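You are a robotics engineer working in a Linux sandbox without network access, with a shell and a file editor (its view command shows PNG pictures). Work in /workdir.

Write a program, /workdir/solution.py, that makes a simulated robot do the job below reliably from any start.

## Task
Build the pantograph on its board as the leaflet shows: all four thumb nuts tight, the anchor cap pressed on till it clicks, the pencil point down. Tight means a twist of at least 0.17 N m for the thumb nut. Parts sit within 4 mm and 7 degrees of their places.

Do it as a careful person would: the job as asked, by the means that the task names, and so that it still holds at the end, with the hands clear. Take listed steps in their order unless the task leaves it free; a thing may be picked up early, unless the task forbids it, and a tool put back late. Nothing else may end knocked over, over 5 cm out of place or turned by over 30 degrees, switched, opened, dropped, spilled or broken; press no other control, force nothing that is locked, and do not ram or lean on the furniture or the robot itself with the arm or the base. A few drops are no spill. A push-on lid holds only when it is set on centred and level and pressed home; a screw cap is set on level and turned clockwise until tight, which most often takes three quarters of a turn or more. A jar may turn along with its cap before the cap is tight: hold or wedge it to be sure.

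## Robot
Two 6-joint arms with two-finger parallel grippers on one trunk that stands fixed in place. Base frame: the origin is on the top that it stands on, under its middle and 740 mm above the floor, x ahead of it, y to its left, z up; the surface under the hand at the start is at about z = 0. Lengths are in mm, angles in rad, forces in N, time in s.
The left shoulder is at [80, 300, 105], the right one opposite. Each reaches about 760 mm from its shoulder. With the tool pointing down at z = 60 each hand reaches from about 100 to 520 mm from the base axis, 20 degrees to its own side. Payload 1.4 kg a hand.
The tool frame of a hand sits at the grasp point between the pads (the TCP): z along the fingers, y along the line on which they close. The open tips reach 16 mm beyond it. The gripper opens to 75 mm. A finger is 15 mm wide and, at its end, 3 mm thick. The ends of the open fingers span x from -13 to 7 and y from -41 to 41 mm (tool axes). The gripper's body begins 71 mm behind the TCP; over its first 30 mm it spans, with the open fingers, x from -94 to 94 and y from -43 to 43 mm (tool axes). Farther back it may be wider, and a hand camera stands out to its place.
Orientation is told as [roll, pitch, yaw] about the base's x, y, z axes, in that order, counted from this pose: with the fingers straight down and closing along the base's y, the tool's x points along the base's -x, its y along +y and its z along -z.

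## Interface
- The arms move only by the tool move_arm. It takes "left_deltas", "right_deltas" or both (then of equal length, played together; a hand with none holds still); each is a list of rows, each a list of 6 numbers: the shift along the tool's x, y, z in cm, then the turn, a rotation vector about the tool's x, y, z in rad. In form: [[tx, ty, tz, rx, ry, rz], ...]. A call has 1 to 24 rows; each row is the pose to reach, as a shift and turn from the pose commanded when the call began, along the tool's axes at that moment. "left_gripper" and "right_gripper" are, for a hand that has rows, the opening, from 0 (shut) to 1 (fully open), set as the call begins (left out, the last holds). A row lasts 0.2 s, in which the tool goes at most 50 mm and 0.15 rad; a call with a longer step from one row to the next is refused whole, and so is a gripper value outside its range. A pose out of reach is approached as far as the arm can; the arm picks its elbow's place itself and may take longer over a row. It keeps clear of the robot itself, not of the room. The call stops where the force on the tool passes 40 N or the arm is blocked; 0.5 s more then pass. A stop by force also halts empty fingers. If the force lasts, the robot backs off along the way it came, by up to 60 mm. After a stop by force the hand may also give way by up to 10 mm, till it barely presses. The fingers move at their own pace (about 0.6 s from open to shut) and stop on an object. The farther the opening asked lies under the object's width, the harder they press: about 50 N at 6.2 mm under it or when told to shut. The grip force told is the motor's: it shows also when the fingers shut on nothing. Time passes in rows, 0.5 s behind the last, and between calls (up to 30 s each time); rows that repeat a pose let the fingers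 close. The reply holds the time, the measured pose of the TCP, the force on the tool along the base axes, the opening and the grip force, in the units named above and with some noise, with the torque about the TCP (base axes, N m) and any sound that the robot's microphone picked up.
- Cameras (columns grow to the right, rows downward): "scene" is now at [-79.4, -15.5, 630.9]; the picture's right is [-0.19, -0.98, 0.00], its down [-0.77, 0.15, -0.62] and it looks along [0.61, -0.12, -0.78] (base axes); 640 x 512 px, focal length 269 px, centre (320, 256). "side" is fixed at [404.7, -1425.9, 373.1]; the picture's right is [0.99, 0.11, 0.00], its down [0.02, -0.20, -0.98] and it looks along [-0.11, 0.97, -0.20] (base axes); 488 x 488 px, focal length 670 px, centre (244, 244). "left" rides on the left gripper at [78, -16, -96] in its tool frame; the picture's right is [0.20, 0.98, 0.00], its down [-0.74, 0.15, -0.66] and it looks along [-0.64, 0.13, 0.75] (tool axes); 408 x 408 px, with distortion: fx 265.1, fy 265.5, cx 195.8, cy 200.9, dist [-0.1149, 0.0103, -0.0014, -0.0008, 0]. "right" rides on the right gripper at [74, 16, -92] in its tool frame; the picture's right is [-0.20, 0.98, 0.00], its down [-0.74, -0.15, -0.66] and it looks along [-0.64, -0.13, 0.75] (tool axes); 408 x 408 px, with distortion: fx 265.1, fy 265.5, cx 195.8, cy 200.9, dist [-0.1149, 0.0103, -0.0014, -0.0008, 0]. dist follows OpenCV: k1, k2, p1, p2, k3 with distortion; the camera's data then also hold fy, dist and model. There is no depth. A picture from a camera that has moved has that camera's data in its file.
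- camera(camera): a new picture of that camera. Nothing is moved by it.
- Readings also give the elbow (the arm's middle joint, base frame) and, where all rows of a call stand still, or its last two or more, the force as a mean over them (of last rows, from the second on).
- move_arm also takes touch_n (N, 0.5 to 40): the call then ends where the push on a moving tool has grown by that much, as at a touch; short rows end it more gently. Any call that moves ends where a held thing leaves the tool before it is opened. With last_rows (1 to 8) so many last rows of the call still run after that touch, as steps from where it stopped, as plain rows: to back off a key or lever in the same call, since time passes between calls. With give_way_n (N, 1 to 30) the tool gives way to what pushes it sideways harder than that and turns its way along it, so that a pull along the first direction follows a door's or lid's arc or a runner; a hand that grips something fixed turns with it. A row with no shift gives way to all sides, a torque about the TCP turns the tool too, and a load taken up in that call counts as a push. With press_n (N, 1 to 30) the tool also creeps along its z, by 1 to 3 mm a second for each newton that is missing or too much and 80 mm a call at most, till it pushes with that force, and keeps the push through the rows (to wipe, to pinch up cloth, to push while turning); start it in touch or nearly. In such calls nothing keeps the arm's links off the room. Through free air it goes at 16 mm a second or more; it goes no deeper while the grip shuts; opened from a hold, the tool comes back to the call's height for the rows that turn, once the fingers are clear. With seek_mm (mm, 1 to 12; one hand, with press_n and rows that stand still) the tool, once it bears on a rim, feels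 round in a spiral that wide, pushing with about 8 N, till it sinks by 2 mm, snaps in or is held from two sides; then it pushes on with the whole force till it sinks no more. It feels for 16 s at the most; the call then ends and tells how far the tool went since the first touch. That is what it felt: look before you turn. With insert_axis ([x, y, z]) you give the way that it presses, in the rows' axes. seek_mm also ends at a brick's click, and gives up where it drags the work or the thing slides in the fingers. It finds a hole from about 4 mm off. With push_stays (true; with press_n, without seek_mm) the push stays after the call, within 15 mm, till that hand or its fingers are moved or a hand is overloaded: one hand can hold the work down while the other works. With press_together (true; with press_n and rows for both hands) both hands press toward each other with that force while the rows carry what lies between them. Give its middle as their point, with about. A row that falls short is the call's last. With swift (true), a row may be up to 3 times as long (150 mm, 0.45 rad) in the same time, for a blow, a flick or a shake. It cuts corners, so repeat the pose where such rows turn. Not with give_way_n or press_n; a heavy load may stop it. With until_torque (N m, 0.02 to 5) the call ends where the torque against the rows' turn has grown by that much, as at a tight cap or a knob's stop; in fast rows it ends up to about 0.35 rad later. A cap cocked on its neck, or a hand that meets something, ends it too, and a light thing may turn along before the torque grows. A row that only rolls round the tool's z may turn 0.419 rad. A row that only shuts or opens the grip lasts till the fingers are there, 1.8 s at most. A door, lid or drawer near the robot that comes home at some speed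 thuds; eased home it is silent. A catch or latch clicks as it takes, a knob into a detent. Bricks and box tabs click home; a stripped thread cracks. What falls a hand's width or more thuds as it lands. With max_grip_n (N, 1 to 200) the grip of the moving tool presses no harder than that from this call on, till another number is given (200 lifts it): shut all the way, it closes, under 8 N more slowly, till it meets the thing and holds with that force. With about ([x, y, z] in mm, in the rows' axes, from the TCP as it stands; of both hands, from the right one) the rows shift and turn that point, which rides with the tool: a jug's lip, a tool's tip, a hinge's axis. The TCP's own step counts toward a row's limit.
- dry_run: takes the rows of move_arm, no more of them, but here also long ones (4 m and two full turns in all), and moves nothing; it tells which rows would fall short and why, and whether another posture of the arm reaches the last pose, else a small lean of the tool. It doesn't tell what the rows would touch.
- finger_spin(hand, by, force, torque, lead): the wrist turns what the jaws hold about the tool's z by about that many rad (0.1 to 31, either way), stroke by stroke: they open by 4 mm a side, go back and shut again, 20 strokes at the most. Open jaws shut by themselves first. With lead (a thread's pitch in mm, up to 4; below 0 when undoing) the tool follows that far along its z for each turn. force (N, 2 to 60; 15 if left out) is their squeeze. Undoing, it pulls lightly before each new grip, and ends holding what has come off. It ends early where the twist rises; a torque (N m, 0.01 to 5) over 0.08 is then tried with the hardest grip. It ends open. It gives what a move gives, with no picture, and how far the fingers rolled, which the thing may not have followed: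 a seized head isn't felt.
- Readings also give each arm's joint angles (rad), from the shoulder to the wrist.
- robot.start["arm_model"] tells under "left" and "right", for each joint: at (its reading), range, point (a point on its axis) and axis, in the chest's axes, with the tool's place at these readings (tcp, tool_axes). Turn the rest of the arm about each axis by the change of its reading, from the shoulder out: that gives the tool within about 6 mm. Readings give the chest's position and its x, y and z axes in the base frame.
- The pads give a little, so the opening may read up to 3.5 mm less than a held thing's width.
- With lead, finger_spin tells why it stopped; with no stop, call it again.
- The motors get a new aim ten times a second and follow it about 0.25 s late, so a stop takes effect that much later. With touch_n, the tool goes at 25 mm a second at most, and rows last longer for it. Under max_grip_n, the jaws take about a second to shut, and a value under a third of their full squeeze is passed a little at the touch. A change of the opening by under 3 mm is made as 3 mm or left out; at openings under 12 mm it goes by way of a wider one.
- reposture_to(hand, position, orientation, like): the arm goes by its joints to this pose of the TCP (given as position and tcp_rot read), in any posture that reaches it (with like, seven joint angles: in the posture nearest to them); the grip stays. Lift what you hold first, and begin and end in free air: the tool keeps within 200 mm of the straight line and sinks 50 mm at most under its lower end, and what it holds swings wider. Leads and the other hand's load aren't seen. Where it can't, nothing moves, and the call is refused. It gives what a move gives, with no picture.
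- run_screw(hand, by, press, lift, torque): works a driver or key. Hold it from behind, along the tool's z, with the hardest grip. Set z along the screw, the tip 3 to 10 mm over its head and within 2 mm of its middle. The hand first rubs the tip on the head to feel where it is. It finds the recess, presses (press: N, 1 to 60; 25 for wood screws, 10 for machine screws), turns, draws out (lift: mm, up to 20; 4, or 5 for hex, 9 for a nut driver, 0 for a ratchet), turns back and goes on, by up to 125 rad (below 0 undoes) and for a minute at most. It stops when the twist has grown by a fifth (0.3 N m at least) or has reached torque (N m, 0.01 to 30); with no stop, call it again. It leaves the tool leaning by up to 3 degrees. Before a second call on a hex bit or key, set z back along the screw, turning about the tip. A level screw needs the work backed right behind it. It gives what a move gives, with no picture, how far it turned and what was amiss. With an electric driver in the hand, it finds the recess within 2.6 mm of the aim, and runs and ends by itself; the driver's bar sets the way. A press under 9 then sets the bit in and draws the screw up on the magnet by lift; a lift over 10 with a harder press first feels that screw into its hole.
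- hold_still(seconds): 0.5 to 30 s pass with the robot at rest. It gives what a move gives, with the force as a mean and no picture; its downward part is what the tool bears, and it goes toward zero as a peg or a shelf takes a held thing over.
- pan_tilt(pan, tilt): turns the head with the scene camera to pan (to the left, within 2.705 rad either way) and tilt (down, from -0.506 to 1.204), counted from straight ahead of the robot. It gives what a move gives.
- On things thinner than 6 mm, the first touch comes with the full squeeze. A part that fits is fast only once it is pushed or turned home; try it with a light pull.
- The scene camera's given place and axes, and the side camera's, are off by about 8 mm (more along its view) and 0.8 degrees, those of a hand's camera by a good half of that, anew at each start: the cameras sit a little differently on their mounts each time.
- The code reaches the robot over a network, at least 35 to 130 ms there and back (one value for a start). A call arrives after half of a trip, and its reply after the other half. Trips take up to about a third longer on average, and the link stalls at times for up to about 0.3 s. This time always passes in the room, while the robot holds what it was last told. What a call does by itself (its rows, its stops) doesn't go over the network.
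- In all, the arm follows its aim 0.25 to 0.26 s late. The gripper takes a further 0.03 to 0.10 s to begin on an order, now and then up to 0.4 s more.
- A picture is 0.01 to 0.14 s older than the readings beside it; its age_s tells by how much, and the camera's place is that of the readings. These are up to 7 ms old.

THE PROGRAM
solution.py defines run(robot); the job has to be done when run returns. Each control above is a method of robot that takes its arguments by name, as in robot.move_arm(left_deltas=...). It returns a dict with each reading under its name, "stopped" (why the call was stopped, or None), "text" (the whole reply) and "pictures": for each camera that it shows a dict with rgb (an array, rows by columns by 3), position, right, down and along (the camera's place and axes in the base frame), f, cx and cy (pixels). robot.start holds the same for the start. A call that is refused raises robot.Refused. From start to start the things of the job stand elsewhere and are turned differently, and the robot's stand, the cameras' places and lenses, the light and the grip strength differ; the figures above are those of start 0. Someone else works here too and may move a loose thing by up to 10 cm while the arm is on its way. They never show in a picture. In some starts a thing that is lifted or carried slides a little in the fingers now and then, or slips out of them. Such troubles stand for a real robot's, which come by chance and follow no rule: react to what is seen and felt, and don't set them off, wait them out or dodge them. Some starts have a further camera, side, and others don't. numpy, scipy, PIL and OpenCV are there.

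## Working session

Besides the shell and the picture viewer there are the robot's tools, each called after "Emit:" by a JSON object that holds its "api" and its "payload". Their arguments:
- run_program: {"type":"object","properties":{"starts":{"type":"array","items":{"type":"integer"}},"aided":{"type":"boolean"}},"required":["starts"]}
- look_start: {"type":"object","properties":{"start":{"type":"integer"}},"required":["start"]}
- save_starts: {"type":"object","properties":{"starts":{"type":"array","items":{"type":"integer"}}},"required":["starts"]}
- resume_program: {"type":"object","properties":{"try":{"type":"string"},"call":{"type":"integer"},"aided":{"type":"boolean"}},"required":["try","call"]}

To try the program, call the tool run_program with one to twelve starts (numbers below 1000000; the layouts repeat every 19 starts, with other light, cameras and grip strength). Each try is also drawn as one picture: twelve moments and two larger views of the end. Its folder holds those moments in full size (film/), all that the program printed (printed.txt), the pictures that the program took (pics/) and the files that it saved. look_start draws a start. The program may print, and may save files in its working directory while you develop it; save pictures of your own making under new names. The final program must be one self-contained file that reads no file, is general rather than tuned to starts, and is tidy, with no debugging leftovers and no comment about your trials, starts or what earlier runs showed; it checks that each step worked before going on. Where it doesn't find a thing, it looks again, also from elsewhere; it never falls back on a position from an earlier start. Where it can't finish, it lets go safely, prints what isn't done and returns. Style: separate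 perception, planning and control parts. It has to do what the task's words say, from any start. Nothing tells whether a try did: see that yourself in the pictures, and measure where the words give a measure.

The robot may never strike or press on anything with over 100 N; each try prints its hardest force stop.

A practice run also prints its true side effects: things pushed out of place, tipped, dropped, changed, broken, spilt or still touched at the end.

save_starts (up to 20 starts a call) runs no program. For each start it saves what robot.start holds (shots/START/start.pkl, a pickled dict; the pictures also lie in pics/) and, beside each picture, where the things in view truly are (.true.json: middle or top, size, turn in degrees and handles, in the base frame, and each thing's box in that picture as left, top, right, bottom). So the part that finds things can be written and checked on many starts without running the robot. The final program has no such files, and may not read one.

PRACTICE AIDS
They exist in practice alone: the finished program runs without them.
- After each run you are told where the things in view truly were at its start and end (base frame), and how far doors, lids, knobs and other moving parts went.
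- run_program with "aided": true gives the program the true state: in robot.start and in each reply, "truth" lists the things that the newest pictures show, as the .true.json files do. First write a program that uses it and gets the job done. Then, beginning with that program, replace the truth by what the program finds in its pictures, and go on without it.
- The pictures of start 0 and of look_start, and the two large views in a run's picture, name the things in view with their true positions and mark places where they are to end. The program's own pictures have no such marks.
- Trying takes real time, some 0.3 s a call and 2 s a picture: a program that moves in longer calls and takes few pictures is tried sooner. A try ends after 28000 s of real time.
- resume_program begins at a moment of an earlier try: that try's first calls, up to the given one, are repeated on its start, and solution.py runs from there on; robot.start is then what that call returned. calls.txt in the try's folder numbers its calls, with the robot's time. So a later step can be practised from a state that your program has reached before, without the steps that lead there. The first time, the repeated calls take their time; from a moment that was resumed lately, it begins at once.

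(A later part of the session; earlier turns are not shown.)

```bash
cd /workdir; cat src/a_geometry.py
```

```text
"""Builds the pantograph of the leaflet with two soft-jointed arms and their hand cameras.

Lengths are in mm and angles in rad. A pose is a 4x4 matrix; a twist is a shift and a rotation vector.
"""
import functools
import itertools

import cv2
import numpy as np
from scipy.optimize import lsq_linear
from scipy.spatial import ConvexHull
from scipy.spatial.transform import Rotation

# ======================================================================================================
# Geometry
# ======================================================================================================

X, Y, Z = np.eye(3)
MRAD = 1e-3
DEG = np.pi / 180


def shift(x=0.0, y=0.0, z=0.0):
    pose = np.eye(4)
    pose[:3, 3] = x, y, z
    return pose


def turn(vector):
    pose = np.eye(4)
    pose[:3, :3] = cv2.Rodrigues(np.array(vector, float))[0]
    return pose


def pose_of(twist):
    return shift(*twist[:3]) @ turn(twist[3:])


def twist_of(pose):
    return np.r_[pose[:3, 3], Rotation.from_matrix(pose[:3, :3]).as_rotvec()]


def inverse(pose):
    back = np.eye(4)
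    back[:3, :3] = pose[:3, :3].T
    back[:3, 3] = -pose[:3, 3] @ pose[:3, :3]
    return back


def carry(pose, points):
    return np.asarray(points, float) @ pose[:3, :3].T + pose[:3, 3]


def place_of(pose):
    return pose[:3, 3].copy()


def yaw_of(pose):
    return np.arctan2(pose[1, 0], pose[0, 0])


def adjoint(pose):
    """Takes a twist from the pose's own axes to those that the pose is given in."""
    rotation = pose[:3, :3]
    return np.block([[rotation, np.cross(pose[:3, 3], rotation.T).T], [np.zeros((3, 3)), rotation]])


def unit(vectors):
    return vectors / (np.linalg.norm(vectors, axis=-1, keepdims=True) + 1e-12)


def wrap(angle, period=2 * np.pi):
    return (angle + period / 2) % period - period / 2


def tilt_of(pose):
    return np.arccos(np.clip(pose[2, 2], -1, 1))


def about(point, pose):
    """The same movement as the pose, made about this point."""
    return shift(*point) @ pose @ shift(*-np.asarray(point))


def apart(a, b):
    """The distance between two points as seen from above."""
    return np.linalg.norm((np.asarray(a)[..., :2] - np.asarray(b)[..., :2]), axis=-1)


def spread(*sigmas):
    return np.diag(np.square(np.array(sigmas, float)))


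# ======================================================================================================
# Kinematics. Joints: base, shoulder, elbow, wrist pitch, wrist side, roll; at zero the upper arm is
# upright and the tool points down.
# ======================================================================================================

HANDS = ('left', 'right')
SIDE = {'left': 1, 'right': -1}
DOWN = np.diag([-1.0, 1.0, -1.0, 1.0])
JOINT_AXES = (Z, Y, Y, Y, X, Z)
LINKS = ((20, 0, 0), (0, 0, 264.05), (245, 0, 59.95), (0, 0, -73.95), (0, 0, 0), (-44, 0, -166.3))
JOINT_LOW = np.array([-2.5, -1.5, -1.536, -3.1, -1.53, -2.059])
JOINT_HIGH = np.array([2.5, 2.05, 1.483, -0.035, 1.53, 2.059])
STRAIGHT_ELBOW = -0.9


def arm_base(hand):
    return np.array([60.0, 300.0 * SIDE[hand], 105.0])


def links(hand, joints):
    """The pose of each link at its joint, and last that of the flange."""
    pose = shift(*arm_base(hand))
    for angle, axis, link in zip(joints, JOINT_AXES, LINKS):
        pose = pose @ turn(axis * angle)
        yield pose
        pose = pose @ shift(*link)
    yield pose


def forward(hand, joints):
    """The tool's pose, and each joint's axis as a twist in the base frame (6x6)."""
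    poses, screws = list(links(hand, joints)), []
    for pose, axis in zip(poses, JOINT_AXES):
        (x, y, z), (a, b, c) = pose[:3, 3], pose[:3, :3] @ axis
        screws.append((y * c - z * b, z * a - x * c, x * b - y * a, a, b, c))
    return poses[-1] @ DOWN, np.array(screws).T


def joints_for(hand, tools):
    """The joint angles for poses of the tool; beyond reach, those of the arm stretched toward it."""
    flange = tools @ DOWN
    x, y, z = np.moveaxis(flange[..., :3, 3] - flange[..., :3, :3] @ LINKS[5] - arm_base(hand), -1, 0)
    base = np.arctan2(y, x)
    cos, sin = np.cos(base)[..., None], np.sin(base)[..., None]
    ahead, across = cos * flange[..., 0, :] + sin * flange[..., 1, :], cos * flange[..., 1, :] - sin * flange[..., 0, :]
    pitch = np.arctan2(ahead[..., 2], flange[..., 2, 2])
    out, up = np.hypot(x, y) - LINKS[0][0] - LINKS[3][2] * np.sin(pitch), z - LINKS[3][2] * np.cos(pitch)
    upper, fore, span = LINKS[1][2], np.linalg.norm(LINKS[2]), np.hypot(out, up)
    shoulder = np.arctan2(out, up) - np.arccos(np.clip((upper ** 2 + span ** 2 - fore ** 2) / (2 * upper * span), -1, 1))
    forearm = (np.arctan2(out - upper * np.sin(shoulder), up - upper * np.cos(shoulder))
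               - np.arctan2(LINKS[2][0], LINKS[2][2]))
    return np.stack([base, shoulder, forearm - shoulder, pitch - forearm,
                     -np.arcsin(np.clip(across[..., 2], -1, 1)), np.arctan2(across[..., 0], across[..., 1])], -1)


def joint_margin(joints):
    """How far the joints are from their stops, and the elbow from being nearly straight."""
    return np.minimum(np.minimum(joints - JOINT_LOW, JOINT_HIGH - joints).min(-1), (joints[..., 2] - STRAIGHT_ELBOW) / 2)


def read_pose(reply, hand):
    pose = shift(*reply[hand + '_position'])
    pose[:3, :3] = Rotation.from_euler('xyz', reply[hand + '_tcp_rot']).as_matrix()
    return pose @ DOWN
```

```bash
cd /workdir; cat src/b_shapes.py src/c_world.py
```

```text
# ======================================================================================================
# What the things look like: convex solids with a colour each
# ======================================================================================================

# Lightness, redness and yellowness, as logarithms against the grey of the table.
TONES = {
    'table': (0, 0, 0), 'walnut': (0, 0.27, 0.22), 'walnut pocket': (-0.6, 0.27, 0.22), 'ring': (0, 0.72, 0.15),
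    'pine': (0.3, 0.12, 0.22), 'pine pocket': (-0.1, 0.14, 0.25), 'beech': (0.25, 0.24, 0.24),
    'hole': (-0.8, 0.25, 0.3), 'brass': (-0.1, 0.22, 0.85), 'black': (-0.9, 0, 0), 'red': (-0.4, 0.85, 0.05),
    'blue': (-0.3, -0.65, -0.4), 'steel': (0, 0, 0), 'paper': (0.8, 0, 0), 'gripper': (-0.7, 0, 0),
}
MATERIALS = list(TONES)
TONE_TABLE = np.array([TONES[name] for name in MATERIALS], float)
TONE_OF_RGB = np.array([[1 / 3, 1 / 3, 1 / 3], [1, -1, 0], [0, 1, -1]])
TONE_TRUST = np.array([0.3, 1.0, 1.0])

BOARD_TOP = 18.0
POCKET_DEPTH = 7.0
HEAD_HEIGHT, PIVOT_HEIGHT = 18.0, 42.0
SEAT = BOARD_TOP - POCKET_DEPTH + HEAD_HEIGHT
BAR_PITCH, BAR_WIDTH, BAR_THICKNESS = 95.0, 22.0, 8.0
NUT_RADIUS, NUT_HEIGHT, NUT_COLLAR = 12.5, 14.0, 5.0
CAP_RADIUS, CAP_HEIGHT = 9.0, 18.0
PENCIL_RADIUS, PENCIL_LENGTH = 5.5, 80.0
ANCHOR_TOP = 46.0
RAIL_TOP = 26.0

# The joints of the linkage on the board: x runs along its long side to the right, y away from the robot.
HALF = BAR_PITCH / np.sqrt(2)
SITES = {'left': (-HALF, 5), 'top': (0, 5 + HALF), 'right': (HALF, 5), 'tracer': (0, 5 - HALF),
         'anchor': (-2 * HALF, 5 - HALF), 'pencil': (2 * HALF, 5 - HALF)}
JOINT_SITES = ('left', 'top', 'right', 'tracer')
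TRAY_POCKETS = [(x, 5) for x in (-84, -28, 28, 84)]
TRAY_PEGS = [(x, -70) for x in (-84, -28, 28, 84)] + [(-28, 76)]
TUBE_SITE, TUBE_TOP = (28, 76), 40.0


class Solid:
    """A convex solid, with points along its edges. weight tells how well its outline can be measured."""

    def __init__(self, vertices, material, step=2.0, weight=1.0, flat=False):
        self.vertices = np.array(vertices, float)
        self.material, self.weight, self.flat = MATERIALS.index(material), weight, flat
        hull = ConvexHull(self.vertices)
        self.planes = hull.equations[np.unique(hull.equations.round(3) + 0.0, axis=0, return_index=True)[1]]
        self.middle = (self.vertices.min(0) + self.vertices.max(0)) / 2
        self.radius = np.linalg.norm(self.vertices - self.middle, axis=1).max()
        rows = []
        for face, neighbours in enumerate(hull.neighbors):
            for corner, other in enumerate(neighbours):
                first, second = hull.equations[[face, other], :3]
                if other > face and first @ second < 1 - 1e-7:
                    a, b = self.vertices[np.delete(hull.simplices[face], corner)]
                    length = np.linalg.norm(b - a)
                    count = max(1, round(length / step)) if length > 0.3 else 0
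                    rows += [(a + (b - a) * (k + 0.5) / count, (b - a) / length, first, second) for k in range(count)]
        self.edges = np.array(rows)
        self.triangles = self.vertices[hull.simplices]


def skin_of(solids, step):
    """Points all over the solids, about a step apart."""
    points = []
    for a, b, c in np.vstack([solid.triangles for solid in solids]):
        count = int(max(np.linalg.norm([b - a, c - a, c - b], axis=1)) / step * 1.5) + 1
        points += [a + (b - a) * i / count + (c - a) * j / count for i in range(count + 1) for j in range(count + 1 - i)]
    points = np.array(points)[np.unique(np.round(np.array(points) / step), axis=0, return_index=True)[1]]
    return np.vstack([points] + [solid.vertices for solid in solids])


def ring(radius, z, sides=24, at=(0, 0), phase=0.0):
    angles = phase + np.arange(sides) * 2 * np.pi / sides
    return np.c_[at[0] + radius * np.cos(angles), at[1] + radius * np.sin(angles), np.full(sides, z)]


def lathe(profile, material, sides=24, at=(0, 0), phase=0.0, **options):
    return Solid(np.vstack([ring(radius, z, sides, at, phase) for radius, z in profile]), material, **options)


def spot(radius, z, material, sides=16, at=(0, 0), phase=0.0, layer=1, **options):
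    """A mark on a flat face."""
    return lathe([(radius, z - 0.03 * layer), (radius, z + 0.03 * layer)], material, sides, at, phase, flat=True,
                 **options)


def box(xs, ys, zs, material, **options):
    return Solid(list(itertools.product(xs, ys, zs)), material, **options)


def hex_pocket(at, material, weight):
    return spot(10.1, BOARD_TOP, material, 6, at, 30 * DEG, layer=3, step=3, weight=weight)


def board_solids():
    tracer, anchor = SITES['tracer'], SITES['anchor']
    return [box((-165.2, 165.2), (-105.2, 105.2), (0, BOARD_TOP), 'walnut', step=7),
            box((94.0, 160.6), (-99.5, -28.95), (BOARD_TOP - 0.1, BOARD_TOP + 0.1), 'paper', step=7, flat=True),
            spot(17.1, BOARD_TOP, 'ring', 32, tracer, step=4), spot(13.45, BOARD_TOP, 'walnut', 32, tracer, layer=2, step=4),
            lathe([(13.3, BOARD_TOP), (13.3, 19.5), (8.5, 24)], 'brass', 24, anchor, weight=0.3),
            lathe([(9, 24), (9, SEAT)], 'brass', 24, anchor, weight=0.2),
            lathe([(2.9, SEAT), (2.9, ANCHOR_TOP - 1.5), (2, ANCHOR_TOP)], 'brass', 12, anchor, weight=0.3),
            *[hex_pocket(SITES[site], 'walnut pocket', 0.3) for site in JOINT_SITES]]


def tray_solids():
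    """The board that the small parts come on."""
    return [box((-120, 120), (-110, 110), (0, BOARD_TOP), 'pine', step=7),
            lathe([(9.5, BOARD_TOP), (9.5, TUBE_TOP)], 'pine', 12, TUBE_SITE, weight=0),
            *[lathe([(2.5, BOARD_TOP), (2.5, 24)], 'pine', 6, site, weight=0) for site in TRAY_PEGS],
            *[hex_pocket(site, 'pine pocket', 0) for site in TRAY_POCKETS]]


def rack_solids():
    """The board that the bars come on."""
    return [box((-120, 120), (-110, 110), (0, BOARD_TOP), 'pine', step=7),
            *[box((x - 4, x + 4), (-100, 100), (BOARD_TOP, RAIL_TOP), 'pine', step=7, weight=0) for x in (-35, 35)]]


def leaflet_solids():
    """It leans back on its lower edge."""
    return [Solid([(x, y + thickness, z) for x in (-210, 210) for y, z in ((0, 0), (190, 265)) for thickness in (0, 3)],
                  'paper', step=12)]


def stand_solids():
    """The head's mast and the arms' feet with their plates."""
    feet = [arm_base(hand)[:2] for hand in HANDS]
    return [lathe([(70, 0), (70, 60)], 'gripper', 12, (-30, 0), step=50, weight=0),
            lathe([(40, 0), (40, 400)], 'gripper', 12, (-50, 0), step=50, weight=0),
            *[lathe([(72, 0), (72, 150)], 'gripper', 12, foot, step=50, weight=0) for foot in feet],
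            *[box((x - 42, x + 42), (y - 150, y + 150), (0, 6), 'gripper', step=50, weight=0) for x, y in feet]]


def pivot_solids(material):
    return [lathe([(9.24, 0), (9.24, HEAD_HEIGHT)], material, 6, phase=30 * DEG),
            lathe([(2.9, HEAD_HEIGHT), (2.9, PIVOT_HEIGHT - 12)], 'steel', 12, weight=0),
            lathe([(2.9, PIVOT_HEIGHT - 12), (2.9, PIVOT_HEIGHT - 1), (2.2, PIVOT_HEIGHT)], 'steel', 12, weight=0.6)]


def nut_solids():
    """A disc on a narrow collar."""
    return [lathe([(12.1, NUT_COLLAR), (12.1, NUT_HEIGHT)], 'brass', 32),
            lathe([(6, 0), (6, NUT_COLLAR)], 'brass', 16),
            spot(2.4, NUT_HEIGHT, 'hole', 12), spot(2.4, 0, 'hole', 12)]


def cap_solids():
    return [lathe([(8.7, 0), (8.7, 15), (6.2, 16.8), (2, CAP_HEIGHT)], 'blue'), spot(3.0, 0, 'hole', 12, weight=0.5)]


def pencil_solids():
    return [lathe([(5.2, 12), (5.2, PENCIL_LENGTH - 1), (4.2, PENCIL_LENGTH)], 'black', step=3),
            lathe([(0.5, 0), (5.2, 12)], 'beech', 12, weight=0),
            lathe([(5.3, 61), (5.3, 64)], 'brass', 24, weight=0.5)]


def bar_solids(holes, socket=None):
    ends = [min(holes), max(holes) if socket is None else socket]
    solids = [Solid(np.vstack([ring(BAR_WIDTH / 2, z, 20, (x, 0), 9 * DEG) for x in ends for z in (0, BAR_THICKNESS)]),
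                    'beech', step=4)]
    solids += [spot(3.7, z, 'hole', at=(x, 0)) for x in holes for z in (0, BAR_THICKNESS)]
    if socket is not None:
        solids += [lathe([(10.5, BAR_THICKNESS), (10.5, 22)], 'brass', at=(socket, 0), step=3),
                   spot(6.0, 22, 'hole', at=(socket, 0), weight=0)]
    return solids


# Four sections of a finger from its tip up, in tool axes with the jaws shut.
FINGER = np.array([[(6.5, 0, 13.85), (6.5, 2.6, 13.85), (-5.8, 0, 13.85), (-5.8, 1.5, 13.85)],
                   [(6.8, 0.66, -13.4), (6.8, 7.3, -13.4), (-33.4, 0.7, -19.05), (-33.4, 6, -19.05)],
                   [(6.9, 2.5, -45.4), (6.9, 20.6, -45.4), (-74.3, 1.55, -42.6), (-74.3, 23.2, -42.6)],
                   [(8, 2.5, -64), (8, 30, -64), (-76, 1.55, -64), (-76, 33, -64)]])


def finger_solids(side):
    sections = FINGER * [1, side, 1]
    return [Solid(np.vstack(sections[k:k + 2]), 'gripper', step=step, weight=weight)
            for k, step, weight in ((0, 1.5, 1), (1, 3, 1), (2, 8, 0))]


def palm_solids():
    return [box((-94, 8), (-55, 55), (-100, -64), 'gripper', step=10, weight=0)]


def housing_solids():
    """The gripper's body with its camera, and the wrist, for keeping clear."""
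    return [box((-94, 96), (-45, 45), (-125, -70), 'gripper', step=50, weight=0),
            box((-85, 8), (-50, 50), (-85, -62), 'gripper', step=50, weight=0),
            box((-86, -2), (-42, 42), (-250, -125), 'gripper', step=50, weight=0)]


class Kind:
    """What parts of one sort have in common. The first solid is the one that it is known by. turns is how many equal
    ways it can stand (0: round), rests are the tilts in degrees that it stays lying at, and zone tells where it is
    gripped: for a bar the places along it, else from what height to what height."""

    def __init__(self, solids, turns, width, rests, zone):
        self.solids, self.turns, self.width, self.rests, self.zone = solids, turns, width, rests, zone
        self.is_bar = width == BAR_WIDTH
        self.colour, self.middle = MATERIALS[solids[0].material], solids[0].middle
        self.skin = skin_of([solid for solid in solids if not solid.flat], 5)
        self.equals = np.array([turn(Z * 2 * np.pi * k / (turns or 24)) for k in range(turns or 24)])

    def lying(self, attitude):
        """The pose with this attitude in which the part touches the plane z = 0 with its middle over the origin."""
        x, y, _ = attitude[:3, :3] @ self.middle
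        return shift(-x, -y, -(self.skin @ attitude[2, :3]).min()) @ attitude


KINDS = {
    'black pivot': Kind(pivot_solids('black'), 6, 6, (0, 90), (HEAD_HEIGHT + 2, None)),
    'tracer pivot': Kind(pivot_solids('red'), 6, 6, (0, 90), (HEAD_HEIGHT + 2, None)),
    'plain long bar': Kind(bar_solids((-95, 0, 95)), 2, BAR_WIDTH, (0,), (0, -18, 18, -55, 55, -72, 72)),
    'socket bar': Kind(bar_solids((-95, 0), 95), 1, BAR_WIDTH, (0,), (18, 0, 55, -18, -55, -70)),
    'short bar': Kind(bar_solids((-47.5, 47.5)), 2, BAR_WIDTH, (0,), (0, -15, 15)),
    'thumb nut': Kind(nut_solids(), 0, 2 * NUT_RADIUS, (0, 90, 180), (3.0, NUT_HEIGHT - 1.8)),
    'anchor cap': Kind(cap_solids(), 0, 2 * CAP_RADIUS, (0, 90), (3.5, CAP_HEIGHT - 2)),
    'pencil': Kind(pencil_solids(), 0, 2 * PENCIL_RADIUS, (90,), (60.0, None)),
}


# ======================================================================================================
# The estimate: where everything is, and how each arm errs, in one Kalman filter
# ======================================================================================================

class Body:
    """A rigid thing. Its pose is counted from its parent: another body, an arm's model or None for the base frame."""

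    def __init__(self, name, solids, parent=None, pose=None, slot=None):
        self.name, self.solids, self.parent, self.pose, self.slot = name, solids, parent, pose, slot

    @property
    def known(self):
        return self.pose is not None

    @property
    def kind(self):
        return KINDS[self.name]

    def rides_on(self, other):
        return self.parent is other or (isinstance(self.parent, Body) and self.parent.rides_on(other))


class ArmModel:
    """The true joint angles are the read ones plus an offset, a sag under the arm's weight, a play and a slack
    that is new with every move. The arm's foot is a little off, too."""
    SAG_JOINTS = (1, 2, 3, 4)
    MASSES = {1: 1.2, 2: 1.0, 3: 0.45, 5: 0.8}
    PLAY = np.array([3.5, 1.6, 1.0, 1.2, 2.1, 1.5]) * MRAD
    MEAN = np.r_[np.array([0, 5, 0, 0, 0, 0, 0.8, 0.6, 11, 8]) * MRAD, -PLAY, np.zeros(6), 0, 0, -1.8, 0, -13 * MRAD, 0]
    SIGMA = np.r_[np.array([22, 14, 20, 30, 22, 35, 1, 3, 6, 4] + [0.6] * 6 + [0.9] * 6) * MRAD, 1.2, 1.8, 1.5, 4 * MRAD, 4 * MRAD, 0]
    SLACK, JOINT_TERMS, FOOT = slice(16, 22), slice(0, 22), slice(22, 28)

    def __init__(self, hand, slot, joints):
        self.hand, self.slot, self.joints = hand, slot, joints
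        self.errors, self.play = self.MEAN.copy(), np.zeros(6)
        self.last = None, None

    def gravity(self, joints):
        """The torque of the arm's own weight on each joint, in N m."""
        screws, poses, torque = forward(self.hand, joints)[1], list(links(self.hand, joints)), np.zeros(6)
        for index, mass in self.MASSES.items():
            x, y, _ = carry(poses[index], np.array(LINKS[index]) * 0.5)
            torque[:index + 1] += mass * 9.81e-3 * np.array([0, 0, -1, -y, x, 0]) @ screws[:, :index + 1]
        return torque

    def terms(self, joints, play):
        return np.c_[np.eye(6), np.diag(self.gravity(joints))[:, self.SAG_JOINTS], np.diag(play), np.eye(6)]

    def true_joints(self, joints):
        return joints + self.terms(joints, self.play) @ self.errors[self.JOINT_TERMS]

    def foot(self):
        base = shift(*arm_base(self.hand))
        return base @ pose_of(self.errors[self.FOOT]) @ inverse(base)

    def tool(self, joints=None):
        """Where the tool truly is when the motors read these angles, or their present ones."""
        joints = self.joints if joints is None else joints
        key = joints.tobytes(), self.play.tobytes(), self.errors.tobytes()
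        if key != self.last[0]:
            self.last = key, self.foot() @ forward(self.hand, self.true_joints(joints))[0]
        return self.last[1]

    def sensitivity(self):
        screws = adjoint(self.foot()) @ forward(self.hand, self.true_joints(self.joints))[1]
        return np.c_[screws @ self.terms(self.joints, self.play), adjoint(shift(*arm_base(self.hand)))]

    def joints_to_read(self, tool):
        """What the motors read when the tool truly stands at this pose."""
        true = joints = joints_for(self.hand, inverse(self.foot()) @ tool)
        for _ in range(2):
            joints = joints + true - self.true_joints(joints)
        return joints

    def joints_roughly(self, tools):
        """The same for many poses at once, with the errors of a usual posture."""
        usual = np.array([0, 0.5, 0.2, -0.7, 0, 0])
        return joints_for(self.hand, inverse(self.foot()) @ tools) + usual - self.true_joints(usual)


class World:
    def __init__(self):
        self.covariance = np.zeros((0, 0))
        self.bodies, self.arms = [], {}

    def reserve(self, covariance):
        start, size = len(self.covariance), len(covariance)
        self.covariance = np.pad(self.covariance, (0, size))
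        self.covariance[start:, start:] = covariance
        return slice(start, start + size)

    def add_arm(self, hand, joints):
        self.arms[hand] = ArmModel(hand, self.reserve(np.diag(ArmModel.SIGMA ** 2)), joints)
        return self.arms[hand]

    def add(self, name, solids, parent=None, pose=None, covariance=np.zeros((6, 6))):
        self.bodies.append(Body(name, solids, parent, pose, self.reserve(covariance)))
        return self.bodies[-1]

    def pose(self, body):
        if body is None:
            return np.eye(4)
        return body.tool() if isinstance(body, ArmModel) else self.pose(body.parent) @ body.pose

    def sensitivity(self, body):
        """How the filter's state moves the body, as a twist in the base frame."""
        if body is None:
            return np.zeros((6, len(self.covariance)))
        if isinstance(body, ArmModel):
            matrix = self.sensitivity(None)
            matrix[:, body.slot] = body.sensitivity()
            return matrix
        matrix = self.sensitivity(body.parent)
        matrix[:, body.slot] += adjoint(self.pose(body))
        return matrix

    def between(self, reference, body):
        """The body's pose from the reference, and how the state moves it along the body's own axes."""
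        pose = self.pose(body)
        return (inverse(self.pose(reference)) @ pose,
                adjoint(inverse(pose)) @ (self.sensitivity(body) - self.sensitivity(reference)))

    def put(self, body, parent, pose, covariance):
        """Starts a body's estimate afresh."""
        body.parent, body.pose = parent, pose
        self.covariance[body.slot, :] = self.covariance[:, body.slot] = 0
        self.covariance[body.slot, body.slot] = covariance

    def hand_over(self, body, parent):
        """From now on the body moves with this parent."""
        body.pose, matrix = self.between(parent, body)
        body.parent = parent
        self.covariance[body.slot, :] = matrix @ self.covariance
        self.covariance[:, body.slot] = self.covariance @ matrix.T

    def restate(self, body, change):
        """Takes other axes for a body that looks the same in them."""
        matrix = adjoint(inverse(change))
        body.pose = body.pose @ change
        self.covariance[body.slot, :] = matrix @ self.covariance[body.slot, :]
        self.covariance[:, body.slot] = self.covariance[:, body.slot] @ matrix.T

    def doubt(self, body, covariance):
        self.covariance[body.slot, body.slot] += covariance

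    def arm_moved(self, hand, joints):
        arm = self.arms[hand]
        step = joints - arm.joints
        arm.joints, arm.play = joints, np.clip(arm.play + step / arm.PLAY, -1, 1)
        keep = np.exp(-np.abs(step).sum() - np.minimum(0.04 + np.abs(step) / 0.01, 0.25))
        index = np.arange(arm.slot.start, arm.slot.stop)[arm.SLACK]
        arm.errors[arm.SLACK] *= keep
        self.covariance[index, :] *= keep[:, None]
        self.covariance[:, index] *= keep
        self.covariance[index, index] += (1 - keep ** 2) * arm.SIGMA[arm.SLACK] ** 2

    def fuse(self, reference, body, seen, information, floor):
        """Takes in a measured pose of the body from the reference; information may lack some directions."""
        step = np.zeros(len(self.covariance))
        for _ in range(3):
            expected, matrix = self.between(reference, body)
            cross = self.covariance @ matrix.T
            gain = cross @ np.linalg.solve(np.eye(6) + information @ (matrix @ cross + floor), information)
            change = gain @ (twist_of(inverse(expected) @ seen) + matrix @ step) - step
            self.nudge(change)
            step += change
            if np.abs(matrix @ change)[3:].max() < 0.01:
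                break
        self.covariance -= gain @ cross.T
        self.covariance = (self.covariance + self.covariance.T) / 2

    def nudge(self, change):
        for arm in self.arms.values():
            arm.errors += change[arm.slot]
        for body in self.bodies:
            if body.known and change[body.slot].any():
                body.pose = body.pose @ pose_of(change[body.slot])
```

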